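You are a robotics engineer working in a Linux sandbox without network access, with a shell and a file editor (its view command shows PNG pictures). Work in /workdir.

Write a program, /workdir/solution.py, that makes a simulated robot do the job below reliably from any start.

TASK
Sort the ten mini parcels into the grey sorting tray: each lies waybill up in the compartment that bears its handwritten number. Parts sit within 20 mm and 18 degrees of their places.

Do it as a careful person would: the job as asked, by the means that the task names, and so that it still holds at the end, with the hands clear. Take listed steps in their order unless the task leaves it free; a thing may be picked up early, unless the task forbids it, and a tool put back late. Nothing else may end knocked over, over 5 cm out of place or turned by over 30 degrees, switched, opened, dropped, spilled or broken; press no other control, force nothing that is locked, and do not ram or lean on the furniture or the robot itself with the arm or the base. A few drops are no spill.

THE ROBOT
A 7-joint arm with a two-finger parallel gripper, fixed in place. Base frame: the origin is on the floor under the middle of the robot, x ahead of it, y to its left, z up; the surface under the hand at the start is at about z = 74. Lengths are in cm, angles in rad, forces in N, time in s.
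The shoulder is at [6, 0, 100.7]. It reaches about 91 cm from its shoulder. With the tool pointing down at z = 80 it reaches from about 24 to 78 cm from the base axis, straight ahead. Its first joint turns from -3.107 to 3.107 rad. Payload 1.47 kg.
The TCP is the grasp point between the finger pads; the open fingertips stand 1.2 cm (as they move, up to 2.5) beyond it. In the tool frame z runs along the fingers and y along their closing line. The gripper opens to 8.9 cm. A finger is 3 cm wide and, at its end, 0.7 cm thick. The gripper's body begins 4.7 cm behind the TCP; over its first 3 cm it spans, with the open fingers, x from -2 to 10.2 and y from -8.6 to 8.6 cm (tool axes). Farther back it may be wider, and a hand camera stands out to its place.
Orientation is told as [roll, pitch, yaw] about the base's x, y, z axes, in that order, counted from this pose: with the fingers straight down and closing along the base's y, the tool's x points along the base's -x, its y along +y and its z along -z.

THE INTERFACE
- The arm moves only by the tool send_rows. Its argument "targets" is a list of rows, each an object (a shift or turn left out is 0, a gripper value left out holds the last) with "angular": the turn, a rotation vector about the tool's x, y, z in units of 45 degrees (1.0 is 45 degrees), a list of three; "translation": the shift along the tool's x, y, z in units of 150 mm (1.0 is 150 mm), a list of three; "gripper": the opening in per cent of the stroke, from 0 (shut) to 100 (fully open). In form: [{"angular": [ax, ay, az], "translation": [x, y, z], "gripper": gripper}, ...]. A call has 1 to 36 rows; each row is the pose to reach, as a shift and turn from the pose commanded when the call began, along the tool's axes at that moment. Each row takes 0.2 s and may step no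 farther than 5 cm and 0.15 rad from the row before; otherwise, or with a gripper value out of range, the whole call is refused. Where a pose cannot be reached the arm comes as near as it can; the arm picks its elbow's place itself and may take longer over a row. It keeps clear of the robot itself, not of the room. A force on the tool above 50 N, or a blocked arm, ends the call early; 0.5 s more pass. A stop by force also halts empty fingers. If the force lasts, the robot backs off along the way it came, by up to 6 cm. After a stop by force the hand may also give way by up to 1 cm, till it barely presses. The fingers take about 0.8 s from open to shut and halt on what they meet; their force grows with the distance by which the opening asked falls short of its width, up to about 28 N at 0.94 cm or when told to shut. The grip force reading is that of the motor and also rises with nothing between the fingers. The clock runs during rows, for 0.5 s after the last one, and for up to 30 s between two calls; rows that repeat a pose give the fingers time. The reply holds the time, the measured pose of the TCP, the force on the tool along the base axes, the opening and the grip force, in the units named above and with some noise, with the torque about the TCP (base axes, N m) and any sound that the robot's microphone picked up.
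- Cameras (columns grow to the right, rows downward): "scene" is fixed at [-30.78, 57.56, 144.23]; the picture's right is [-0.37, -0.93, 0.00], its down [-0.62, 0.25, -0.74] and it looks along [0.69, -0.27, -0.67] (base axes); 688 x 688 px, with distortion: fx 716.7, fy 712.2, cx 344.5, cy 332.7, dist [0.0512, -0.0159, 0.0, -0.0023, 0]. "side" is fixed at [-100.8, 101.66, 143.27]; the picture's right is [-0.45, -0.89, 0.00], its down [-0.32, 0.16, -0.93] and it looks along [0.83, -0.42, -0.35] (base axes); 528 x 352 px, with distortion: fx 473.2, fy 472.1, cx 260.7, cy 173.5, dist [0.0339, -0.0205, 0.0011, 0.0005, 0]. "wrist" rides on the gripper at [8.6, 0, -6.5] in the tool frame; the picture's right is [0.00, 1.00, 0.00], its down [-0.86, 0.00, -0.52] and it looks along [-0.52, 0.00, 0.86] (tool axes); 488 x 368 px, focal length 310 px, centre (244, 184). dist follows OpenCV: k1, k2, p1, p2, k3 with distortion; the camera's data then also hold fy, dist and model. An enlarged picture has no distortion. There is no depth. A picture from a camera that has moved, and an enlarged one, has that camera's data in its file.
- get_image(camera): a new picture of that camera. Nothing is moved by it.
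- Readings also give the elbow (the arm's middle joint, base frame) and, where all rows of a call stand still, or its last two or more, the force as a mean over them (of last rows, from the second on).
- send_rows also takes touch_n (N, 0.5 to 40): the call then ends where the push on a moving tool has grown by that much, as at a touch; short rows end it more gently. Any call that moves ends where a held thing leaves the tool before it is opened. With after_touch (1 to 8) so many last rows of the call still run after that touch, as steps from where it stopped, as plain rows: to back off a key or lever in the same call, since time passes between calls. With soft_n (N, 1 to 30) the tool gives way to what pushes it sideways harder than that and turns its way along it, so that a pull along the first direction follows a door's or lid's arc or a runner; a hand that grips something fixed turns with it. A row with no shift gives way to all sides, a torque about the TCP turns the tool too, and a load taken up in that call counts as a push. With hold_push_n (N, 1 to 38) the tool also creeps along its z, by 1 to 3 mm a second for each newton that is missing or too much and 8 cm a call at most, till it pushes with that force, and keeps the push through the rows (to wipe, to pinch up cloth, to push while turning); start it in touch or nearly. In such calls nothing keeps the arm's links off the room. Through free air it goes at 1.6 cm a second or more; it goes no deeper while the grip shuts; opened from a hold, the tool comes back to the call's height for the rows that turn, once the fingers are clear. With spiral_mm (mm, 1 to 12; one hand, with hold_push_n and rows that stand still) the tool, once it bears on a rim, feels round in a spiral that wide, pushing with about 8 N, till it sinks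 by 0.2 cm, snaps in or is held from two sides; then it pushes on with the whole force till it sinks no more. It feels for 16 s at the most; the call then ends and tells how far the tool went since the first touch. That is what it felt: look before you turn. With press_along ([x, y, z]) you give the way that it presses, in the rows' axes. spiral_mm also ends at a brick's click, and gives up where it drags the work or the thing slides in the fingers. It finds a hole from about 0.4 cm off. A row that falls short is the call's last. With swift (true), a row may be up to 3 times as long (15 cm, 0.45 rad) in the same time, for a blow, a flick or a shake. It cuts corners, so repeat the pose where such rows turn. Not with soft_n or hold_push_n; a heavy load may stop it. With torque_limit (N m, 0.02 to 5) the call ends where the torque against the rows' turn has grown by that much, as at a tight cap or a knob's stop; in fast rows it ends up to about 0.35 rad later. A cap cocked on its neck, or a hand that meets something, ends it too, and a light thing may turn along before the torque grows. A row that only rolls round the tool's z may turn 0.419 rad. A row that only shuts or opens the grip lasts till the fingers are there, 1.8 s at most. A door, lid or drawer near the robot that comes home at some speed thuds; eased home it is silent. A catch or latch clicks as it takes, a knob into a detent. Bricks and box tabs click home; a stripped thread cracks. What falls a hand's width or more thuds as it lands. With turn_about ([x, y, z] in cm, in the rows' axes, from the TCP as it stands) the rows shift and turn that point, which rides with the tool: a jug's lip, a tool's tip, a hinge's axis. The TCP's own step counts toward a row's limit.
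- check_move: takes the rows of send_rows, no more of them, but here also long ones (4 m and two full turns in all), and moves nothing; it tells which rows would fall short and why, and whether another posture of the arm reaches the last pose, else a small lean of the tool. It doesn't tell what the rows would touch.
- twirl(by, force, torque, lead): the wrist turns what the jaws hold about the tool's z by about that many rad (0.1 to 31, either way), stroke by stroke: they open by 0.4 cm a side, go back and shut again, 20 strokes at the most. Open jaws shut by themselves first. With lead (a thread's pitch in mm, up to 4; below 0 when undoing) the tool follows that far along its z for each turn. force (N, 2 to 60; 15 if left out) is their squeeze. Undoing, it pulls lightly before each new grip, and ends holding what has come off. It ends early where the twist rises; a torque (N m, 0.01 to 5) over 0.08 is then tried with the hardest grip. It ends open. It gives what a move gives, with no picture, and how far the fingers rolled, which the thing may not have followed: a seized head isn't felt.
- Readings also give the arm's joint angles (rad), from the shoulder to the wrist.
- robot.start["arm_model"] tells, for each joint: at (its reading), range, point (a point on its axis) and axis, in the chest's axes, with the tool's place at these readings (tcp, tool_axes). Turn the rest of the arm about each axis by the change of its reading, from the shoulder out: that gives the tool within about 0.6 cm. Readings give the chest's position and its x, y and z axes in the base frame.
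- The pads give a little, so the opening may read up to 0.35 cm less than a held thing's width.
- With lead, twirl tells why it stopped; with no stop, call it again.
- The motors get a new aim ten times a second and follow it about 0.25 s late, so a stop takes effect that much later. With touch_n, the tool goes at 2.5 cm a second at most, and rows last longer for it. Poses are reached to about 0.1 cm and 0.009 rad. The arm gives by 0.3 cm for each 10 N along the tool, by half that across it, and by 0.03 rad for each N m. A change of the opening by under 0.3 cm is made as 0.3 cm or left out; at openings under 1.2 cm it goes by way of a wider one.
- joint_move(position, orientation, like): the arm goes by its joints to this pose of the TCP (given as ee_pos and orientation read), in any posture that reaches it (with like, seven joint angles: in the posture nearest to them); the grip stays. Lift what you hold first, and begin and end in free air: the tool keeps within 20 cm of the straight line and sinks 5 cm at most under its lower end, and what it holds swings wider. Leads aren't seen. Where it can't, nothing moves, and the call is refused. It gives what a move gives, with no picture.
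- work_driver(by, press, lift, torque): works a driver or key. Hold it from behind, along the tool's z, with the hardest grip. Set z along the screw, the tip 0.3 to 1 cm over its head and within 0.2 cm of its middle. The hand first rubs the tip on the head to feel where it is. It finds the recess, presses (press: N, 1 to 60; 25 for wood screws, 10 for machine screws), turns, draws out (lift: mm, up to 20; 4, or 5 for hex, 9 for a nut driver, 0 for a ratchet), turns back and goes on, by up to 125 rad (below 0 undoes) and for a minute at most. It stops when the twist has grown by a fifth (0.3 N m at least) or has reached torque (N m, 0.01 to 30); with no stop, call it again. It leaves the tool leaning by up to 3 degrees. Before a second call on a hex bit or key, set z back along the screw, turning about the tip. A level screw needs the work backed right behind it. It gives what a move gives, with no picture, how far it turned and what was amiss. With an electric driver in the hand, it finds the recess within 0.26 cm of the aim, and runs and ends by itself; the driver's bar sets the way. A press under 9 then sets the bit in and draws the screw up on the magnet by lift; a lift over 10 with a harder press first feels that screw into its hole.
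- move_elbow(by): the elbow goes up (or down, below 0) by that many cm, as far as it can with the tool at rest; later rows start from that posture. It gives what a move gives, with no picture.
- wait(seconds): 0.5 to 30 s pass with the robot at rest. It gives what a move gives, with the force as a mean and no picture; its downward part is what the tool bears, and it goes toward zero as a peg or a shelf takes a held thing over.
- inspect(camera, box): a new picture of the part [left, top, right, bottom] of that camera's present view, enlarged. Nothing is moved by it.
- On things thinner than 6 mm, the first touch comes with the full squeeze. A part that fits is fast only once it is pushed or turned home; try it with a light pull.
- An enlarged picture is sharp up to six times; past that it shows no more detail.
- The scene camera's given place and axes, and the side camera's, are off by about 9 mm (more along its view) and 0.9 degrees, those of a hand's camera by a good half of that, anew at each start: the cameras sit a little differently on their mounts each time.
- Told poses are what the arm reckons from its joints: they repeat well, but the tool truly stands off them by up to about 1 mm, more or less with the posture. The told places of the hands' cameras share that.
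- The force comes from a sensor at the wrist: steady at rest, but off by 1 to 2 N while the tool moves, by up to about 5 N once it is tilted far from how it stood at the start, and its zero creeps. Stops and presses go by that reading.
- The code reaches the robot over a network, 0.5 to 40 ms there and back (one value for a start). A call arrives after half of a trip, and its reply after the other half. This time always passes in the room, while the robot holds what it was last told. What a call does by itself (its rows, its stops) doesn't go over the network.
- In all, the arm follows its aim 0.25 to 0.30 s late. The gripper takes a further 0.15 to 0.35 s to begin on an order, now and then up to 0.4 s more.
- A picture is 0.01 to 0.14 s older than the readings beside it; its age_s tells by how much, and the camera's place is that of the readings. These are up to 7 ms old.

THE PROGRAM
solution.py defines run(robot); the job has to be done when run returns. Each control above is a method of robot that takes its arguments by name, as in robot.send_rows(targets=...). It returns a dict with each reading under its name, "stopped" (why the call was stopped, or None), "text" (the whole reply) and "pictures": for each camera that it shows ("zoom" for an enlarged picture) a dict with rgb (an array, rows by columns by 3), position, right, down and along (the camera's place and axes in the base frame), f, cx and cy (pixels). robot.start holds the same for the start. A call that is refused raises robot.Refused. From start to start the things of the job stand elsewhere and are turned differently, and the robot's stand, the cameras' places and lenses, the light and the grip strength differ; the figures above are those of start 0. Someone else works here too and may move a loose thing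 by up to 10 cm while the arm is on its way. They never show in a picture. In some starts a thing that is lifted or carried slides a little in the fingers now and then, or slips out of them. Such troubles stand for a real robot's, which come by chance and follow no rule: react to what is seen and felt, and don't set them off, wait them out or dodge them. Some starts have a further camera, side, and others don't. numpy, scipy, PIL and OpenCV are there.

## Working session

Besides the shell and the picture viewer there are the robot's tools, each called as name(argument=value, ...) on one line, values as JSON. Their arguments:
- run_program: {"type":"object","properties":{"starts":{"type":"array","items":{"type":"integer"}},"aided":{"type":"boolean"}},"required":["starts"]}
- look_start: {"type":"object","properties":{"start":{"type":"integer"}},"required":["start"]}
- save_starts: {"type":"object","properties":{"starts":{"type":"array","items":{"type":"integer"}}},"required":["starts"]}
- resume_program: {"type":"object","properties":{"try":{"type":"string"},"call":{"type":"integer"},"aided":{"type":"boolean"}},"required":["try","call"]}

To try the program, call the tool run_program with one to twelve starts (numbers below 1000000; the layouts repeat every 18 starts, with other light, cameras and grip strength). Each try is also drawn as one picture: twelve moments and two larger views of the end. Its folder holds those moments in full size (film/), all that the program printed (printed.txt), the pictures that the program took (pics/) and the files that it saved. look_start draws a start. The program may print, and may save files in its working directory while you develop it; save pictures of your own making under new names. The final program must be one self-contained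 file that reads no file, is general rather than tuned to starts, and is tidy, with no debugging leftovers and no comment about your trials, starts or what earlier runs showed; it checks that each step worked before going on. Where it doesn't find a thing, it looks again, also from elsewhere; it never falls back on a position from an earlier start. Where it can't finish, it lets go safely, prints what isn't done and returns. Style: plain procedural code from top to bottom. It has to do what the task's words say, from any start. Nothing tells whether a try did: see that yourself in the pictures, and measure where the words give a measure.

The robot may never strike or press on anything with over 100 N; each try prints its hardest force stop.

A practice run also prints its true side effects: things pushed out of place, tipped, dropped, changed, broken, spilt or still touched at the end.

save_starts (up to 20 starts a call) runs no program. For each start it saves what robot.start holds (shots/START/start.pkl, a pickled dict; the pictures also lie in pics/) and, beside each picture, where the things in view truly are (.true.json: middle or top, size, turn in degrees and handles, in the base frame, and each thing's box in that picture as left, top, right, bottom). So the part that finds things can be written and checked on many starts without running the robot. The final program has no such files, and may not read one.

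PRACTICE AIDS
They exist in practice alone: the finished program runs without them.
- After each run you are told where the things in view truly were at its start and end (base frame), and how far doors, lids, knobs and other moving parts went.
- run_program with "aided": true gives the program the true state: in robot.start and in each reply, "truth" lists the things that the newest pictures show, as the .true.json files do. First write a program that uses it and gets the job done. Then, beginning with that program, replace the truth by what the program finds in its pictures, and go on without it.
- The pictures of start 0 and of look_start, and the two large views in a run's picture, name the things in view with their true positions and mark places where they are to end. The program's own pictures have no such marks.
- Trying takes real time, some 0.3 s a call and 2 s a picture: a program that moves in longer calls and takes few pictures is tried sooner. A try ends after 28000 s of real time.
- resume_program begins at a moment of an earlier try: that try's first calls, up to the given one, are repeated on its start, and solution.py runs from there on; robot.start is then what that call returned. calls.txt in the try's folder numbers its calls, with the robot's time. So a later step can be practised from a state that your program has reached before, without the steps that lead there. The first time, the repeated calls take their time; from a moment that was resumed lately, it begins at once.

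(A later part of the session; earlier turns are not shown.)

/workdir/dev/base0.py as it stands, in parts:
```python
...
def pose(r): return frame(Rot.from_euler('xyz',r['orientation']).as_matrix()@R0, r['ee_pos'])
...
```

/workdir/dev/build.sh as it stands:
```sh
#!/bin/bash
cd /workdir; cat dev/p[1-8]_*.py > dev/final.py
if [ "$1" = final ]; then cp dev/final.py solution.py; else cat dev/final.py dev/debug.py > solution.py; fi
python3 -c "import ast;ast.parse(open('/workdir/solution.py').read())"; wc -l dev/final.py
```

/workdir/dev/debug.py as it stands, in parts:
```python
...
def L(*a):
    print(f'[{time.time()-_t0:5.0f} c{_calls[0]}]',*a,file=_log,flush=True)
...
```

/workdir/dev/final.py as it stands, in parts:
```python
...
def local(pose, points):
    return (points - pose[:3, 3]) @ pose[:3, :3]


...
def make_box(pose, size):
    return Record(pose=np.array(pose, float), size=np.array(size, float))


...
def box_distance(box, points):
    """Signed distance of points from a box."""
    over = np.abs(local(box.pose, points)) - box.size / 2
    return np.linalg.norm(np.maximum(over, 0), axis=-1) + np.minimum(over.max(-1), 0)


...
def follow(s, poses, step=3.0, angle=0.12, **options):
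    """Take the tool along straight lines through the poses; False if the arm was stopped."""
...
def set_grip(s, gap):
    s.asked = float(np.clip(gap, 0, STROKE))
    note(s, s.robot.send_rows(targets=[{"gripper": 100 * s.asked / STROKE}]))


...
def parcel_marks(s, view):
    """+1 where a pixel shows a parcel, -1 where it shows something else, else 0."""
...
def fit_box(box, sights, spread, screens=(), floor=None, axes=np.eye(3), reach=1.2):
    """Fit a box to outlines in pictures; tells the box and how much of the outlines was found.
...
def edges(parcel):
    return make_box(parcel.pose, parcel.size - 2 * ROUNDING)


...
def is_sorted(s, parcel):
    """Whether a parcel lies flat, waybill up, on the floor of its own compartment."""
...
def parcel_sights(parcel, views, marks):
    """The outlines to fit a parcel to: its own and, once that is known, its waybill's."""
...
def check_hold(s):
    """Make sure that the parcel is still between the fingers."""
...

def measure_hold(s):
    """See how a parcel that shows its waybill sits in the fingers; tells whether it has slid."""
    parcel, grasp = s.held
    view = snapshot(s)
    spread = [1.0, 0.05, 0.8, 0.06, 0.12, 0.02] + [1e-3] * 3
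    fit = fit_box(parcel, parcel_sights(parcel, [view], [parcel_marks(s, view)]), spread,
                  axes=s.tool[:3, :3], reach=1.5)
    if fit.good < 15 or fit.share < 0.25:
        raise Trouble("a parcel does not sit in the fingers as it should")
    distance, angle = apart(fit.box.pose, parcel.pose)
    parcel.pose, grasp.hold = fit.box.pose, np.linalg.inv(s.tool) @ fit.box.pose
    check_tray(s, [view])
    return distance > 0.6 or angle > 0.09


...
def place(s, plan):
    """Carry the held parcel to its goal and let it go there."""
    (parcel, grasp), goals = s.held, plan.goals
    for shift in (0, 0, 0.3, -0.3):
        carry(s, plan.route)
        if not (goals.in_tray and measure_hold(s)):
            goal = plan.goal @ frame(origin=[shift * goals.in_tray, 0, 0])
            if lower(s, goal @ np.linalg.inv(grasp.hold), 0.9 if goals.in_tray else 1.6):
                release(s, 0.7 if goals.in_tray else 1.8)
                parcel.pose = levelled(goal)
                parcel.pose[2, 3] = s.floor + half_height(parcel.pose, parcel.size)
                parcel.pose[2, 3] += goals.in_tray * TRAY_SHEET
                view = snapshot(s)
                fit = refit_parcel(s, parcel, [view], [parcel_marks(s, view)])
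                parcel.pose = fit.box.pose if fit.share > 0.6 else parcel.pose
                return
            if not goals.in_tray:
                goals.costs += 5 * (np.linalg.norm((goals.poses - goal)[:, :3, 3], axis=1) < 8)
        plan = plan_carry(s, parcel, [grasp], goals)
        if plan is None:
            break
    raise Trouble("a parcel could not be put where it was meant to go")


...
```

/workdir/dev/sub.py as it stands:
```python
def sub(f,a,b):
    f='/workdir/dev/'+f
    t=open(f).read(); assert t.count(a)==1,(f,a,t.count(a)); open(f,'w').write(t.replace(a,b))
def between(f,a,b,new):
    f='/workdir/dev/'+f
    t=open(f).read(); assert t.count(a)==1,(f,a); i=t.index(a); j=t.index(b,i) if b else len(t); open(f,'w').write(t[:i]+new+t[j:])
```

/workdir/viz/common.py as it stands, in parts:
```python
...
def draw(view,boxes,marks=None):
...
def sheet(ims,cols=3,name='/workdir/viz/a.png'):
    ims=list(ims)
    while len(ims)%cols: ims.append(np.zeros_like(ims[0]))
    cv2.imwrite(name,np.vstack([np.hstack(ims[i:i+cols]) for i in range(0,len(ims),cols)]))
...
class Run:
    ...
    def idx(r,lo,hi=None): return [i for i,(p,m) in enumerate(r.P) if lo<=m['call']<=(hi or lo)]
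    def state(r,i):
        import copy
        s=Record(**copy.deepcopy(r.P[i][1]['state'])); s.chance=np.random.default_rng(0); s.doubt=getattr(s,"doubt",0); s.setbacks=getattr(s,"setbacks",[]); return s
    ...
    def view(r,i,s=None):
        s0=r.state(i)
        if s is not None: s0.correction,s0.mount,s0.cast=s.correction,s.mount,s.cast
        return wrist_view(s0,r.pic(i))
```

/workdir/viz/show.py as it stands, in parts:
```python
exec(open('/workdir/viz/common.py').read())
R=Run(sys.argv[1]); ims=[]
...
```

```bash
cd /workdir && cat dev/p4_see.py
```

```text
# ---------------------------------------------------------------- pictures

def camera_pose(picture):
    axes = np.transpose([picture["right"], picture["down"], picture["along"]])
    return frame(Rotation.from_matrix(axes).as_matrix(), picture["position"])


def chroma(rgb):
    """Logarithms of red over green, of blue over green, and of green."""
    red, green, blue = cv2.split(np.log(cv2.GaussianBlur(rgb.astype(np.float32), (0, 0), 0.8) + 4))
    return red - green, blue - green, green


def colour_cast(picture):
    """A camera's cast and brightness, from the green of the table; None if that isn't in view."""
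    red, blue, light = chroma(picture["rgb"])
    table = (red + blue < -0.28) & (red < -0.12)
    if table.mean() < 0.02:
        return None
    return np.median([red[table], blue[table], light[table]], axis=1) - [-0.27, -0.14, 0]


def grown(mask, pixels):
    """The mask grown by so many pixels, or shrunk if they are below zero."""
    disc = cv2.getStructuringElement(cv2.MORPH_ELLIPSE, (2 * int(abs(pixels)) + 1,) * 2)
    return (cv2.dilate if pixels > 0 else cv2.erode)(mask.astype(np.uint8), disc) > 0


def make_view(picture, cast):
    """A picture with its camera and its pixels sorted by colour."""
    red, blue, light = (layer - shift for layer, shift in zip(chroma(picture["rgb"]), cast))
    view = Record(pose=camera_pose(picture), rgb=picture["rgb"], dist=picture.get("dist"),
                  f=np.array([picture["f"], picture.get("fy", picture["f"])]),
                  centre=np.array([picture["cx"], picture["cy"]]) - 0.5)
    view.green = (red + blue < -0.24) & (red < -0.12) & (light > -1.3)
    view.yellow = (blue < -0.68) & (light > -0.6)
    view.warm = (red - blue > 0.22) & ~view.green
    view.card = view.warm & (red > 0) & ~grown(view.yellow, 3 + picture["f"] / 300)
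    view.grey = (red + blue > -0.16) & ~view.warm
    view.white = view.grey & (light > 0.42)
    view.dark = ~view.green & ~view.warm & (light < -0.5)
    view.hidden = np.zeros(light.shape, bool)
    return view


def project(view, points):
    """Pixel places of points."""
    seen = local(view.pose, points)
    flat = seen[..., :2] / np.maximum(seen[..., 2:], 0.5)
    if view.dist is not None:
        square = np.minimum((flat ** 2).sum(-1, keepdims=True), 1)
        flat = flat * (1 + view.dist[0] * square + view.dist[1] * square ** 2)
    return flat * view.f + view.centre


def sample(image, pixels, outside=0):
    """Values of an image at a sheet of pixel places."""
    return cv2.remap(image.astype(np.float32), pixels.astype(np.float32), None, cv2.INTER_LINEAR,
                     borderValue=(outside,) * 3)


def silhouette(view, box, margin=0.0):
    """The pixels that a box covers, grown by a margin."""
    spots = placed(box.pose, np.vstack([CORNERS * [k, 1, 1] for k in np.linspace(0.1, 1, 6)])
                   * (box.size + 2 * margin))
    spots = spots[local(view.pose, spots)[:, 2] > 0.5]
    mask = np.zeros(view.hidden.shape, np.uint8)
    if len(spots) > 2:
        hull = cv2.convexHull(np.round(project(view, spots) * 8).astype(np.int32))
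        cv2.fillConvexPoly(mask, hull, 1, shift=3)
    return mask > 0


def wrist_view(s, picture):
    """A view of the hand's camera, with the fingers masked."""
    view = make_view(picture, s.cast)
    view.pose = view.pose @ s.correction
    view.tool = view.pose @ np.linalg.inv(s.mount)
    for side in (-1, 1):
        middle = [0, side * (s.gap / 2 + 0.75), fingertip(s.gap) - 2.6]
        finger = make_box(view.tool @ frame(origin=middle), [3, 1.5, 5.2])
        view.hidden |= silhouette(view, finger, 0.15 + 0.35 * s.doubt) & view.dark
    view.hidden = grown(grown(grown(view.hidden, 2), -5), 7)
    return view


def snapshot(s):
    return wrist_view(s, s.robot.get_image(camera="wrist")["pictures"]["wrist"])


def close_up(s, view, box):
    """An enlarged view of a box that the hand's camera has in view."""
    pixels, limit = project(view, corners(box)), np.array(view.hidden.shape[::-1])
    low = np.clip(pixels.min(0) - 8, 0, limit - 40)
    high = np.clip(pixels.max(0) + 8, low + 40, limit)
    reply = s.robot.inspect(camera="wrist", box=[int(v) for v in (*low, *high)])
    return wrist_view(s, reply["pictures"]["zoom"])


def tray_marks(s, view):
    """+1 where a pixel shows the tray, -1 where it shows the table, else 0."""
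    parcel = grown(ndimage.binary_fill_holes(grown(view.card, 1)), 2) & ~grown(view.yellow, 6)
    tray = ~view.green & silhouette(view, s.table, -0.4)
    return (tray.astype(np.float32) - view.green) * ~(parcel | view.hidden)


def parcel_marks(s, view):
    """+1 where a pixel shows a parcel, -1 where it shows something else, else 0."""
    bare = silhouette(view, s.table, -0.6) & ~silhouette(view, s.tray, 0.6)
    whites, _ = ndimage.label(view.white)
    beside_card = np.bincount(whites[grown(view.card, 3)], minlength=whites.max() + 1) > 20
    parcel = view.card | (view.white & beside_card[whites])
    parcel = ndimage.binary_fill_holes(grown(grown(parcel, 2), -2)) & ~view.green
    parcel |= bare & (view.grey | view.warm)
    parcel = grown(grown(parcel & ~view.hidden, -1), 1)
    other = ~parcel & ~view.hidden & (view.green | ~bare)
    return parcel.astype(np.float32) - other


def paper_marks(view):
    """+1 where a pixel may show a waybill, -1 where it shows cardboard, else 0."""
    return ((~view.warm & ~view.green).astype(np.float32) - view.warm) * ~view.hidden


# ---------------------------------------------------------------- finding boxes in pictures

def ray_hits(poses, sizes, eyes, rays):
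    """How far along each ray each box is met (boxes by rays); infinite where it is missed."""
    near, far = -np.inf, np.inf
    for axis in range(3):
        way = poses[:, :3, axis].astype(np.float32)
        start = (way * poses[:, :3, 3]).sum(1, keepdims=True).astype(np.float32) - way @ eyes.T
        speed = 1 / (way @ rays.T + 1e-9)
        middle, half = start * speed, np.abs(speed) * (sizes[:, axis, None] / 2).astype(np.float32)
        near, far = np.maximum(near, middle - half), np.minimum(far, middle + half)
    return np.where((near < far) & (far > 0), near, np.inf)


def outline(view, box, screens):
    """Points of a box's outline that no screen hides, and the way outward there in the picture."""
    eye = local(box.pose, view.pose[:3, 3])
    shares, ways = [], []
    for axis, (a, b) in enumerate([(1, 2), (0, 2), (0, 1)]):
        for side_a, side_b in itertools.product((-1, 1), repeat=2):
            faces = side_a * eye[a] > box.size[a] / 2, side_b * eye[b] > box.size[b] / 2
            if faces[0] != faces[1] and box.size[axis] > 1:
                edge = np.zeros((int(min(2 * box.size[axis], 40)), 3))
                edge[:, axis] = np.linspace(-0.42, 0.42, len(edge))
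                edge[:, a], edge[:, b] = side_a / 2, side_b / 2
                shares.append(edge)
                ways += [box.pose[:3, axis]] * len(edge)
    if not shares:
        return np.zeros((0, 3)), np.zeros((0, 2))
    points = placed(box.pose, np.vstack(shares) * box.size)
    pixels = project(view, points)
    along = project(view, points + 0.1 * np.array(ways)) - pixels
    normals = unit(along[:, ::-1] * [1, -1])
    normals *= np.sign((normals * (pixels - project(view, box.pose[:3, 3]))).sum(1))[:, None]
    keep = ((pixels > 3) & (pixels < np.array(view.hidden.shape[::-1]) - 4)).all(1)
    keep &= (local(view.pose, points)[:, 2] > 2) & (sample(view.hidden, pixels[None])[0] == 0)
    if screens:
        hits = ray_hits(np.array([b.pose for b in screens]), np.array([b.size for b in screens]),
                        view.pose[None, :3, 3], points - view.pose[:3, 3])
        keep &= hits.min(0) > 0.99
    return points[keep], normals[keep]


def match_outline(view, marks, box, screens, reach, band):
    """Pair points of a box's outline with the nearest border in the marks, within reach.

    The marks have to hold for a band on either side of the border."""
    points, normals = outline(view, box, screens)
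    if not len(points):
        return Record(points=points, normals=normals, pixels=normals, scale=np.zeros(0), tried=0)
    pixels, scale = project(view, points), view.f[0] / local(view.pose, points)[:, 2]
    band, span = int(np.clip(band * np.median(scale), 2, 10)), int(reach * np.median(scale)) + 2
    steps = np.arange(-span - band - 1, span + band + 2)
    profile = sample(marks, pixels[:, None] + steps[:, None] * normals[:, None])
    sums = np.cumsum(profile, 1)
    at = np.arange(band + 1, len(steps) - band - 1)
    inside = (sums[:, at - 1] - sums[:, at - band - 1]) / band
    outside = (sums[:, at + band] - sums[:, at]) / band
    valid = (inside > 0.55) & (outside < -0.55)
    best = np.argmax(valid * 9 + inside - outside - 0.6 * np.abs(steps[at]) / span, 1)
    rows = np.arange(len(best))
    fine = np.clip(((inside + outside)[rows, best] * band + profile[rows, at[best]]) / 2, -1, 1)
    pixels = pixels + (steps[at[best]] + fine)[:, None] * normals
    found = valid[rows, best]
    return Record(points=points[found], normals=normals[found], pixels=pixels[found],
                  scale=scale[found], tried=len(found))


def fit_box(box, sights, spread, screens=(), floor=None, axes=np.eye(3), reach=1.2):
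    """Fit a box to outlines in pictures; tells the box and how much of the outlines was found.

    sights: (view, marks, part); part gives, for the box, the box whose outline the marks show.
    spread: how far the shift and turn (along the given axes) and the size may change and, with
    six more numbers, the camera on its mount. With floor, the box rests at that height."""
    spread, anchor = np.array(spread, float), frame(axes, box.pose[:3, 3])
    state = np.zeros(len(spread))

    def changed(state):
        moved = make_box(anchor @ nudge(state) @ np.linalg.inv(anchor) @ box.pose, box.size + state[6:9])
        lens = nudge(state[9:]) if len(state) > 9 else np.eye(4)
        return moved, lens, [(Record(**{**vars(view), "pose": view.pose @ lens}), marks, part(moved))
                             for view, marks, part in sights]

    def misses(state):
        moved, _, seen = changed(state)
        gaps = [((project(view, placed(part.pose, pair.shares * part.size)) - pair.pixels)
                 * pair.normals).sum(1) / pair.scale for (view, _, part), pair in zip(seen, pairs)]
        lowest = moved.pose[2, 3] - half_height(moved.pose, moved.size)
        return np.concatenate(gaps + [[0 if floor is None else lowest - floor]])

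    for span in np.geomspace(reach, 0.3, 6):
        pairs = []
        for view, marks, part in changed(state)[2]:
            pair = match_outline(view, marks, part, screens, span, 0.3 if part.size[2] > 0.1 else 0.12)
            pair.shares = local(part.pose, pair.points) / part.size
            pairs.append(pair)
        miss = misses(state)
        slope = np.transpose([misses(state + 1e-4 * way) - miss for way in np.eye(len(state))]) / 1e-4
        for _ in range(3):
            weight = np.r_[1 / (1 + (miss[:-1] / (0.35 * span)) ** 2) / 0.25 ** 2, 1e4]
            state -= np.linalg.solve((slope.T * weight) @ slope + np.diag(spread ** -2),
                                     slope.T @ (weight * miss) + state / spread ** 2)
            miss = misses(state)
    moved, lens, _ = changed(state)
    good = int((np.abs(miss[:-1]) < 0.2).sum())
    return Record(box=moved, lens=lens, good=good, share=good / max(sum(p.tried for p in pairs), 1))


def whole(box):
    return box


def edges(parcel):
    return make_box(parcel.pose, parcel.size - 2 * ROUNDING)


def weighted_rays(views, marks, spot, radius, pitch):
    """Rays through a grid of pixels round a spot in each view, and the mark that each meets."""
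    eyes, rays, weights = [], [], []
    line = np.arange(-radius, radius + pitch / 2, pitch)
    grid = np.stack(np.meshgrid(line, line), -1)
    grid = grid[np.linalg.norm(grid, axis=-1) <= radius]
    for view, mark in zip(views, marks):
        ahead = spot - view.pose[:3, 3]
        across = unit(np.cross(ahead, view.pose[:3, 1]))
        points = spot + grid @ np.array([across, np.cross(unit(ahead), across)])
        weight = sample(mark, project(view, points)[None])[0]
        used = np.abs(weight) > 0.5
        rays.append(points[used] - view.pose[:3, 3])
        eyes.append(np.tile(view.pose[:3, 3], (used.sum(), 1)))
        weights.append(weight[used])
    return [np.concatenate(part).astype(np.float32) for part in (eyes, rays, weights)]


def search_box(rays, build, first, spread, rounds=14, count=120):
    """The box that covers the most marked rays, by a narrowing random search.

    build turns rows of numbers into poses, sizes and penalties; first holds the rows to try first."""
    rng = np.random.default_rng(0)
    eyes, ways, weights = rays
    rows, kept, kept_scores = first, first[:0], np.zeros(0)
    for k in range(rounds):
        poses, sizes, penalty = build(rows)
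        scores = np.isfinite(ray_hits(poses, sizes, eyes, ways)) @ weights - penalty
        rows, scores = np.vstack([kept, rows]), np.r_[kept_scores, scores]
        order = np.argsort(-scores)[:max(3, 16 - k)]
        kept, kept_scores = rows[order], scores[order]
        noise = rng.normal(0, 0.87 ** k, (count, len(spread))) * (rng.random((count, len(spread))) < 0.6)
        rows = kept[rng.integers(len(kept), size=count)] + noise * spread
    poses, sizes, _ = build(kept[:1])
    return make_box(poses[0], sizes[0]), kept_scores[0]


def table_grid(s, height, pitch=0.5):
    """A sheet of points over the table top."""
    x, y = (np.arange(-side / 2, side / 2, pitch) for side in s.table.size[:2])
    z = [s.table.size[2] / 2 + height]
    return placed(s.table.pose, np.stack(np.meshgrid(x, y, z, indexing="ij"), -1)[:, :, 0])
```

```bash
cd /workdir && cat viz/show.py; cat > viz/t3.py <<'E'
exec(open('/workdir/viz/common.py').read())
r=Run('012_start16'); ims=[]
for c in (176,178,180,182):
    i=r.idx(c)[-1]; s=r.state(i); v=r.view(i); parcel,grasp=s.held
    m=parcel_marks(s,v)
    for reach,sp in ((1.5,0.12),(1.5,0.05),(0.8,0.12)):
        fit=fit_box(parcel,parcel_sights(parcel,[v],[m]),[1.0,0.05,0.8,0.06,sp,0.02]+[1e-3]*3,axes=s.tool[:3,:3],reach=reach)
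        h=np.linalg.inv(s.tool)@fit.box.pose
        print(c,reach,sp,h[:3,3],np.degrees(np.arcsin(h[2,0])).round(1),'was',grasp.hold[:3,3],np.degrees(np.arcsin(grasp.hold[2,0])).round(1),fit.good,round(fit.share,2))
        if (reach,sp)==(1.5,0.12): ims.append(draw(v,[edges(fit.box),make_box(fit.box.pose@parcel.paper.pose,parcel.paper.size)],m))
sheet(ims,2)
E
python3 viz/t3.py; grep -h "hold shift" runs/012*/log.txt | awk '{print $0}' | sed 's/.*hold shift//' | tr -d '[]' | awk '{print $1,$3,$6,$11,$12}' | sort -k3 -n | awk '{a[NR]=$0} END{for(i=1;i<=8;i++)print a[i]; print "..",NR; for(i=NR-8;i<=NR;i++)print a[i]}'
```

```text
exec(open('/workdir/viz/common.py').read())
R=Run(sys.argv[1]); ims=[]
for a in sys.argv[2:]:
    lo,hi=map(int,a.split('-')) if '-' in a else (int(a),int(a))
    for i in R.idx(lo,hi):
        s=R.state(i); v=R.view(i)
        if s.tray is None: ims.append(v.rgb[...,::-1].copy()); continue
        im=draw(v,s.parcels+[s.tray],parcel_marks(s,v)); cv2.putText(im,str(R.P[i][1]['call']),(5,20),0,0.7,(255,255,255),2)
        if os.environ.get('RAW'): ims.append(v.rgb[...,::-1].copy())
        ims.append(im)
sheet(ims,4 if os.environ.get('RAW') else 3)
176 1.5 0.12 [-0.    0.01  3.27] -15.3 was [0.   0.   2.58] -10.0 54 0.5
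176 1.5 0.05 [-0.05  0.01  3.31] -14.4 was [0.   0.   2.58] -10.0 54 0.5
176 0.8 0.12 [0.   0.01 3.26] -15.3 was [0.   0.   2.58] -10.0 56 0.52
178 1.5 0.12 [-0.2   0.03  2.93] -9.7 was [-0.    0.01  3.27] -15.3 60 0.6
178 1.5 0.05 [-0.16  0.03  2.89] -10.2 was [-0.    0.01  3.27] -15.3 61 0.62
178 0.8 0.12 [-0.2   0.03  2.93] -9.7 was [-0.    0.01  3.27] -15.3 60 0.6
180 1.5 0.12 [0.08 0.04 3.36] -16.1 was [-0.2   0.03  2.93] -9.7 50 0.45
180 1.5 0.05 [0.03 0.04 3.4 ] -15.2 was [-0.2   0.03  2.93] -9.7 51 0.46
180 0.8 0.12 [0.07 0.04 3.37] -16.0 was [-0.2   0.03  2.93] -9.7 49 0.45
182 1.5 0.12 [-0.19  0.06  2.93] -9.6 was [0.08 0.04 3.36] -16.1 62 0.64
182 1.5 0.05 [-0.15  0.05  2.88] -10.1 was [0.08 0.04 3.36] -16.1 62 0.65
182 0.8 0.12 [-0.19  0.06  2.93] -9.6 was [0.08 0.04 3.36] -16.1 61 0.64
-0.27 -0.43 -6.4 62 0.64
-0.2 -0.34 -5.6 60 0.60
-0.18 0.36 -3.9 68 0.79
-0.03 0.18 -3.7 88 0.91
-0.42 0.19 -3.3 44 0.54
-0.3 0.26 -3. 50 0.70
-0.44 0.4 -2.8 49 0.64
-0.2 0.25 -2.6 62 0.62
.. 126
-0.01 0.2 1.4 59 0.73
0.07 0.27 1.4 43 0.73
-0.26 0.35 1.5 92 0.91
-0.06 0.5 1.6 25 0.36
0.03 0.13 1.7 46 0.79
0.02 0.48 1.9 55 0.55
0.13 -0.03 2.2 50 0.57
-0. 0.69 5.3 54 0.50
0.29 0.43 6.4 50 0.45
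```

View /workdir/viz/a.png

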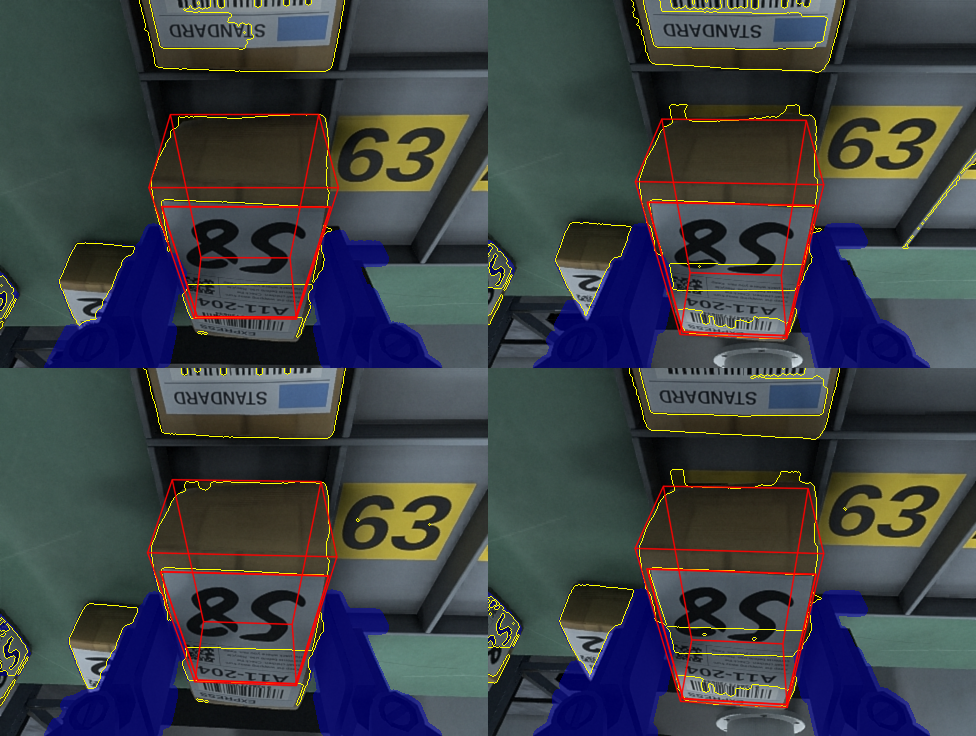

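```bash
cd /workdir && python3 - <<'E'
exec(open('/workdir/dev/sub.py').read())
sub('p8_act.py','''def measure_hold(s):
    """See how a parcel that shows its waybill sits in the fingers; tells whether it has slid."""''','''def measure_hold(s):
    """See how a parcel that shows its waybill sits in the fingers; tells how far it has slid."""''')
sub('p8_act.py',"    return distance > 0.6 or angle > 0.09\n","    return max(distance, angle * 0.7 * parcel.size[0])\n")
sub('p8_act.py',"""    for shift in (0, 0, 0.3, -0.3):
        carry(s, plan.route)
        if not (goals.in_tray and measure_hold(s)):
""","""    for shift, tolerance in ((0, 0.6), (0, 1.0), (0.3, 1.0), (-0.3, 1.0)):
        carry(s, plan.route)
        if not goals.in_tray or measure_hold(s) < tolerance:
""")
E
dev/build.sh
cat > dev/t_drop.py <<'E'

_carry=carry; _rng=[None]; _n=[0]
def carry(s,route):
    if _rng[0] is None: _rng[0]=np.random.default_rng(int(abs(s.table.pose[0,3])*1e4))
    rng=_rng[0]; parcel,grasp=s.held
    end=(route[-1]@grasp.hold)[:3,3]
    near=[k for k,t in enumerate(route) if box_distance(s.tray,np.r_[(t@grasp.hold)[:2,3],s.floor+1])<2]
    filled=sum(is_sorted(s,p) for p in s.parcels)
    if _n[0]<6 and len(near)>3 and rng.random()<0.15+0.06*filled:
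        k=int(rng.choice(near)); _n[0]+=1
        follow(s,route[:k+1],step=2.0)
        L('DROP at',local(s.tray.pose,(s.tool@grasp.hold)[:3,3]))
        a=s.asked; set_grip(s,s.gap+0.6); set_grip(s,a)
        check_hold(s)
        route=route[k:]
    _carry(s,route)
E
cat dev/final.py dev/debug.py dev/t_drop.py > solution.py
```

```text
1768 dev/final.py
```

run_program(starts=[7,13,2,4,10,15])

```text
start 7: the program ran to its end; ended at 1004 s after 750 calls; force stops 0; side effects: none; picture: runs/015_start7/film.png
truly, at the start (base frame, cm): 
truly, at the end (base frame, cm): sorting tray middle [47.0, 23.1, 74.9], turned -94.0 degrees; mini parcel middle [42.3, 38.1, 76.4], turned -94.0 degrees; mini parcel middle [40.2, 9.2, 76.2], turned -94.0 degrees; mini parcel middle [53.1, 22.4, 76.7], turned 86.0 degrees; mini parcel middle [41.5, 23.5, 76.5], turned -95.0 degrees; mini parcel middle [51.7, 8.3, 76.1], turned -95.0 degrees; mini parcel middle [53.3, 36.4, 76.3], turned -94.0 degrees; mini parcel middle [53.3, 29.4, 76.6], turned 86.0 degrees; mini parcel middle [41.7, 30.7, 76.8], turned 87.0 degrees; mini parcel middle [52.6, 15.5, 76.4], turned 85.0 degrees; mini parcel middle [40.7, 16.3, 76.1], turned 85.0 degrees
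Trying again: a parcel could not be put where it was meant to go.
Trying again: a parcel slipped out of the fingers.
Trying again: the tray has moved.
Trying again: a parcel slipped out of the fingers.
Trying again: the tray has moved.
Trying again: a parcel slipped out of the fingers.
Trying again: a parcel slipped out of the fingers.
Trying again: a parcel has too little room round it.
All ten parcels lie waybill up in their compartments.

start 13: the program ran to its end; ended at 889 s after 664 calls; force stops 0; side effects: none; picture: runs/015_start13/film.png
truly, at the start (base frame, cm): 
truly, at the end (base frame, cm): sorting tray middle [47.8, 2.9, 74.9], turned -85.0 degrees; mini parcel middle [40.5, 16.7, 76.4], turned -84.0 degrees; mini parcel middle [43.1, -12.1, 76.2], turned -84.0 degrees; mini parcel middle [53.9, 3.5, 76.7], turned -85.0 degrees; mini parcel middle [42.1, 2.4, 76.5], turned 96.0 degrees; mini parcel middle [54.9, -11.0, 76.1], turned 97.0 degrees; mini parcel middle [52.3, 17.7, 76.3], turned 95.0 degrees; mini parcel middle [52.9, 10.5, 76.6], turned 95.0 degrees; mini parcel middle [41.1, 9.5, 76.8], turned -85.0 degrees; mini parcel middle [54.6, -4.0, 77.1], turned -87.0 degrees; mini parcel middle [42.5, -4.9, 76.1], turned -85.0 degrees
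Trying again: a parcel slipped out of the fingers.
Trying again: a parcel slipped out of the fingers.
Trying again: a parcel slipped out of the fingers.
Trying again: a parcel slipped out of the fingers.
All ten parcels lie waybill up in their compartments.

start 2: the program ran to its end; ended at 914 s after 677 calls; force stops 0; side effects: none; picture: runs/015_start2/film.png
truly, at the start (base frame, cm): 
truly, at the end (base frame, cm): sorting tray middle [45.4, 9.4, 74.9], turned 3.0 degrees; mini parcel middle [31.1, 2.7, 76.4], turned -177.0 degrees; mini parcel middle [60.0, 4.5, 76.2], turned -177.0 degrees; mini parcel middle [45.0, 15.5, 76.7], turned 4.0 degrees; mini parcel middle [46.0, 3.5, 76.5], turned -177.0 degrees; mini parcel middle [59.3, 16.6, 76.8], turned 3.0 degrees; mini parcel middle [30.6, 14.8, 76.3], turned 3.0 degrees; mini parcel middle [37.8, 15.0, 76.6], turned -177.0 degrees; mini parcel middle [38.6, 2.8, 76.8], turned 179.0 degrees; mini parcel middle [44.8, -31.7, 76.0], turned -116.0 degrees; mini parcel middle [52.6, 2.9, 76.1], turned 3.0 degrees
Trying again: a parcel was not where the fingers went for it.
Trying again: a parcel slipped out of the fingers.
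Trying again: a parcel has too little room round it.
Trying again: a parcel can't be taken where it lies.
Trying again: a parcel can't be taken where it lies.
Trying again: a parcel slipped out of the fingers.
Trying again: a parcel can't be taken where it lies.
Trying again: a parcel can't be taken where it lies.
Trying again: a parcel can't be taken where it lies.
Trying again: a parcel can't be taken where it lies.
Not done: the parcels numbered [35, 52].

start 4: the program ran to its end; ended at 994 s after 732 calls; force stops 0; side effects: none; picture: runs/015_start4/film.png
truly, at the start (base frame, cm): 
truly, at the end (base frame, cm): sorting tray middle [44.8, -2.9, 74.9], turned -85.0 degrees; mini parcel middle [37.5, 11.0, 76.4], turned -84.0 degrees; mini parcel middle [43.2, -4.4, 80.6], turned -96.0 degrees; mini parcel middle [51.1, -2.3, 76.7], turned -85.0 degrees; mini parcel middle [39.3, -3.6, 76.5], turned 95.0 degrees; mini parcel middle [51.9, -16.7, 76.1], turned -85.0 degrees; mini parcel middle [49.7, 11.9, 76.3], turned -86.0 degrees; mini parcel middle [50.2, 4.8, 76.6], turned 95.0 degrees; mini parcel middle [38.0, 3.5, 76.8], turned -87.0 degrees; mini parcel middle [51.7, -9.5, 76.4], turned 94.0 degrees; mini parcel middle [39.9, -10.7, 76.1], turned 95.0 degrees
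Trying again: a parcel slipped out of the fingers.
Trying again: a parcel slipped out of the fingers.
Trying again: a parcel slipped out of the fingers.
Trying again: a parcel slipped out of the fingers.
Trying again: a parcel slipped out of the fingers.
Trying again: a parcel is no longer where it was.
Not done: the parcels numbered [85].

start 10: the program ran to its end; ended at 2843 s after 1843 calls; force stops 0; side effects: none; picture: runs/015_start10/film.png
truly, at the start (base frame, cm): 
truly, at the end (base frame, cm): sorting tray middle [63.8, 16.4, 74.9], turned -49.0 degrees; mini parcel middle [49.9, 23.4, 76.4], turned 132.0 degrees; mini parcel middle [68.7, 2.3, 76.2], turned -48.0 degrees; mini parcel middle [67.9, 20.2, 76.7], turned 134.0 degrees; mini parcel middle [59.2, 12.2, 76.5], turned -48.0 degrees; mini parcel middle [77.8, 9.4, 76.1], turned 131.0 degrees; mini parcel middle [58.6, 31.1, 76.3], turned -48.0 degrees; mini parcel middle [67.2, -15.9, 76.2], turned 133.0 degrees; mini parcel middle [54.5, 17.8, 76.8], turned 132.0 degrees; mini parcel middle [73.1, 14.8, 76.4], turned -49.0 degrees; mini parcel middle [75.2, -2.2, 75.7], turned -42.0 degrees
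Trying again: a parcel was not where the fingers went for it.
Trying again: a parcel was not where the fingers went for it.
Trying again: a parcel slipped out of the fingers.
Trying again: a parcel slipped out of the fingers.
Trying again: a parcel has too little room round it.
Trying again: a parcel was not where the fingers went for it.
Trying again: a parcel could not be put where it was meant to go.
Trying again: a parcel could not be put where it was meant to go.
Trying again: a parcel has too little room round it.
Trying again: a parcel slipped out of the fingers.
Trying again: a parcel slipped out of the fingers.
Trying again: a parcel slipped out of the fingers.
Trying again: a parcel slipped out of the fingers.
Trying again: a parcel slipped out of the fingers.
Trying again: a parcel can't be taken where it lies.
Trying again: a parcel has too little room round it.
Trying again: a parcel has too little room round it.
Trying again: a parcel has too little room round it.
Trying again: a parcel can't be taken where it lies.
Trying again: a parcel can't be taken where it lies.
Trying again: a parcel can't be taken where it lies.
Trying again: a parcel can't be taken where it lies.
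Trying again: a parcel has too little room round it.
Trying again: a parcel has too little room round it.
Trying again: a parcel has too little room round it.
Trying again: a parcel has too little room round it.
Trying again: a parcel has too little room round it.
Trying again: a parcel can't be taken where it lies.
Trying again: a parcel can't be taken where it lies.
Trying again: a parcel can't be taken where it lies.
Trying again: a parcel can't be taken where it lies.
Not done: the parcels numbered [76, 21].

start 15: the program ran to its end; ended at 921 s after 671 calls; force stops 0; side effects: none; picture: runs/015_start15/film.png
truly, at the start (base frame, cm): 
truly, at the end (base frame, cm): sorting tray middle [42.0, 28.2, 74.9], turned -42.0 degrees; mini parcel middle [27.3, 33.5, 76.4], turned -42.0 degrees; mini parcel middle [48.6, 14.1, 76.2], turned 138.0 degrees; mini parcel middle [45.9, 32.4, 76.7], turned 137.0 degrees; mini parcel middle [38.1, 24.0, 76.5], turned -43.0 degrees; mini parcel middle [56.9, 22.9, 76.1], turned -42.0 degrees; mini parcel middle [35.4, 42.3, 76.3], turned -43.0 degrees; mini parcel middle [40.9, 37.4, 76.6], turned 137.0 degrees; mini parcel middle [32.4, 28.4, 76.8], turned -42.0 degrees; mini parcel middle [51.4, 27.8, 76.4], turned -43.0 degrees; mini parcel middle [43.1, 18.9, 76.1], turned -44.0 degrees
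Trying again: a parcel slipped out of the fingers.
Trying again: a parcel slipped out of the fingers.
Trying again: a parcel slipped out of the fingers.
All ten parcels lie waybill up in their compartments.
```

```bash
cd /workdir && grep -n "DROP\|TROUBLE" runs/015_start13/log.txt; grep -n "#35" runs/015_start13/log.txt | cut -c1-200; tail -26 runs/015_start13/log.txt | cut -c1-200
```

```text
71:[  253 c162] DROP at [13.31  9.31  3.84]
74:[  259 c167] DROP at [14.35  6.05  3.95]
76:[  262 c170] TROUBLE a parcel slipped out of the fingers
110:[  387 c265] DROP at [-1.49 -6.13  6.8 ]
124:[  437 c298] DROP at [-11.84   6.26   7.  ]
126:[  440 c301] TROUBLE a parcel slipped out of the fingers
135:[  476 c335] DROP at [-9.59  5.75  4.13]
137:[  479 c338] TROUBLE a parcel slipped out of the fingers
177:[  625 c446] DROP at [-8.21 -5.67  7.18]
179:[  627 c449] TROUBLE a parcel slipped out of the fingers
172:[  605 c435] study -> #35 tb(25.9,4.5) z1.90 up[ 0. -0.  1.] size[10.03  5.08  3.81] misfit [0.14 0.21]
184:[  646 c467] study -> #35 tb(5.7,9.1) z2.90 up[-0.06  0.2   0.98] size[10.14  5.37  3.45] misfit [0.15 0.21]
192:[  677 c487] placed #35 tb(5.3,9.5) z2.99 up[-0.02  0.05  1.  ] size[10.14  5.37  3.45] sorted False [-0.13  0.14  2.69]
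193:[  677 c487] STUDY #35 tb(5.3,9.5) z2.99 up[-0.02  0.05  1.  ] size[10.14  5.37  3.45] n 10
196:[  690 c501] study -> #35 tb(5.3,9.6) z2.97 up[-0.03  0.    1.  ] size[10.01  5.47  4.68] misfit [0.15 0.21]
279:[  920 c664]     #35 tb(5.3,9.9) z2.21 up[-0.01 -0.1   1.  ] size[10.01  5.47  4.68] [-0.53  0.18  1.91]
[  906 c651]   hold shift [-0.07  0.    0.26] turn [-0.3 -1.   0.3] gap 4.88 fit 52 0.57
[  912 c654]   lowered True dz -0.11 touch F 12.0 [ 1.39 -0.67 -1.74  2.45 -0.96  0.85 -2.86]
[  914 c657]   refit 1 views good 99 share 0.92 moved 0.15 0.03 [9.05 5.   3.47]
[  914 c657] placed #85 tb(12.6,-2.6) z1.94 up[-0.03 -0.01  1.  ] size[9.05 5.   3.47] sorted True [0.11 0.02 1.64]
[  919 c664]   refit 3 views good 142 share 0.91 moved 0.15 0.03 [10.88  5.81  3.  ]
[  919 c664]   refit 3 views good 157 share 0.75 moved 0.17 0.04 [8.98 5.65 4.63]
[  919 c664]   refit 3 views good 164 share 0.77 moved 0.34 0.05 [9.91 5.47 3.73]
[  919 c664]   refit 3 views good 241 share 0.75 moved 0.42 0.09 [9.67 5.32 4.48]
[  919 c664]   refit 3 views good 234 share 0.83 moved 0.26 0.05 [10.4   5.24  4.21]
[  919 c664]   refit 3 views good 200 share 0.80 moved 0.33 0.04 [8.86 5.34 3.97]
[  919 c664]   refit 3 views good 122 share 0.92 moved 0.34 0.04 [9.05 5.   3.47]
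[  920 c664]   refit 3 views good 123 share 0.92 moved 0.25 0.02 [10.17  5.52  3.85]
[  920 c664]   refit 3 views good 202 share 0.91 moved 0.22 0.10 [9.37 5.19 3.65]
[  920 c664]   refit 3 views good 166 share 0.67 moved 0.80 0.10 [10.01  5.47  4.68]
[  920 c664] INSPECT True
[  920 c664]     #52 tb(12.4,9.4) z2.02 up[-0.03 -0.04  1.  ] size[10.88  5.81  3.  ] [0.06 0.1  1.72]
[  920 c664]     #63 tb(-9.1,-3.1) z2.68 up[0.04 0.01 1.  ] size[8.98 5.65 4.63] [ 0.25 -0.08  2.38]
[  920 c664]     #16 tb(-16.6,9.0) z2.01 up[0.05 0.   1.  ] size[9.91 5.47 3.73] [-0.04 -0.11  1.71]
[  920 c664]     #27 tb(-2.3,9.4) z2.47 up[-0.02 -0.05  1.  ] size[9.67 5.32 4.48] [-0.25 -0.22  2.17]
[  920 c664]     #21 tb(-9.4,9.0) z2.51 up[ 0.   -0.05  1.  ] size[10.4   5.24  4.21] [ 0.08 -0.09  2.21]
[  920 c664]     #70 tb(-2.1,-2.4) z2.50 up[ 0.01 -0.05  1.  ] size[8.86 5.34 3.97] [-0.29 -0.25  2.2 ]
[  920 c664]     #85 tb(12.6,-2.5) z2.28 up[0.01 0.   1.  ] size[9.05 5.   3.47] [0.08 0.03 1.98]
[  920 c664]     #58 tb(-16.5,-3.0) z2.36 up[-0.01 -0.01  1.  ] size[10.17  5.52  3.85] [ 0.02 -0.26  2.06]
[  920 c664]     #76 tb(5.3,-2.5) z2.11 up[ 0.01 -0.09  1.  ] size[9.37 5.19 3.65] [-0.05 -0.08  1.81]
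[  920 c664]     #35 tb(5.3,9.9) z2.21 up[-0.01 -0.1   1.  ] size[10.01  5.47  4.68] [-0.53  0.18  1.91]
[  920 c664] END
```

```bash
cd /workdir && sed -n 172,198p runs/015_start13/log.txt | cut -c1-220; RAW=1 python3 viz/show.py 015_start13 456-467 484-501
```

```text
[  605 c435] study -> #35 tb(25.9,4.5) z1.90 up[ 0. -0.  1.] size[10.03  5.08  3.81] misfit [0.14 0.21]
[  606 c435]   plan 0.1s grasps 75 goals 330 tray True -> grasp [-84.  -0.   0.] 1.9 open 7.3 cost -2.0 goal [5.12 9.33 3.4 ] up [0. 0. 1.] hand [ 5.  0. -0.] level 6.0
[  612 c438]   refit 1 views good 109 share 0.92 moved 0.14 0.00 [10.03  5.08  3.81]
[  615 c441]   refit 1 views good 89 share 0.88 moved 0.11 0.00 [10.03  5.08  3.81]
[  619 c444]   squeeze True steps 2 gap 4.99 of 5.08 asked 4.55 F 11.8
[  625 c446] DROP at [-8.21 -5.67  7.18]
[  627 c449]   squeeze False steps 1 gap 4.12 of 4.99 asked 4.09 F 0.1
[  627 c449] TROUBLE a parcel slipped out of the fingers
[  635 c457]   refit 3 views good 131 share 0.64 moved 0.09 0.11 [10.14  5.26  3.68]
[  635 c457] STUDY #? tb(5.6,9.0) z3.03 up[ 0.   -0.27  0.96] size[10.14  5.26  3.68] n 10
[  645 c466]   refit 4 views good 161 share 0.57 moved 0.17 0.09 [10.12  4.87  3.94]
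[  645 c466]   refit 4 views good 151 share 0.54 moved 0.21 0.07 [10.14  5.37  3.45]
[  646 c467] study -> #35 tb(5.7,9.1) z2.90 up[-0.06  0.2   0.98] size[10.14  5.37  3.45] misfit [0.15 0.21]
[  646 c467]   plan 0.1s grasps 21 goals 330 tray True -> grasp [-175.    1.   10.] 1.3 open 6.4 cost 1.8 goal [5.12 9.33 3.22] up [-0. -0.  1.] hand [-175.   -0.    7.] level 6.0
[  652 c472]   refit 1 views good 98 share 0.82 moved 0.25 0.04 [10.14  5.37  3.45]
[  655 c475]   refit 1 views good 78 share 0.81 moved 0.28 0.06 [10.14  5.37  3.45]
[  661 c478]   squeeze True steps 2 gap 5.47 of 5.37 asked 4.91 F 14.0
[  666 c481]   hold shift [-0.31  0.04  0.25] turn [ 2.7 -1.1  0.7] gap 5.47 fit 52 0.58
[  674 c484]   lowered True dz 0.56 touch F 13.4 [-0.04  0.26 -0.03  2.32 -0.05  0.42 -0.12]
[  677 c487]   refit 1 views good 104 share 0.87 moved 0.99 0.06 [10.14  5.37  3.45]
[  677 c487] placed #35 tb(5.3,9.5) z2.99 up[-0.02  0.05  1.  ] size[10.14  5.37  3.45] sorted False [-0.13  0.14  2.69]
[  677 c487] STUDY #35 tb(5.3,9.5) z2.99 up[-0.02  0.05  1.  ] size[10.14  5.37  3.45] n 10
[  689 c500]   refit 4 views good 325 share 0.68 moved 0.23 0.19 [10.14  5.37  3.45]
[  689 c500]   refit 4 views good 167 share 0.63 moved 0.43 0.03 [10.01  5.47  4.68]
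[  690 c501] study -> #35 tb(5.3,9.6) z2.97 up[-0.03  0.    1.  ] size[10.01  5.47  4.68] misfit [0.15 0.21]
[  690 c501] STUDY #? tb(39.2,-6.2) z2.22 up[-0. -0. -1.] size[10.48  5.39  4.43] n 10
[  699 c508]   refit 3 views good 185 share 0.83 moved 0.12 0.02 [10.5   5.25  4.31]
```

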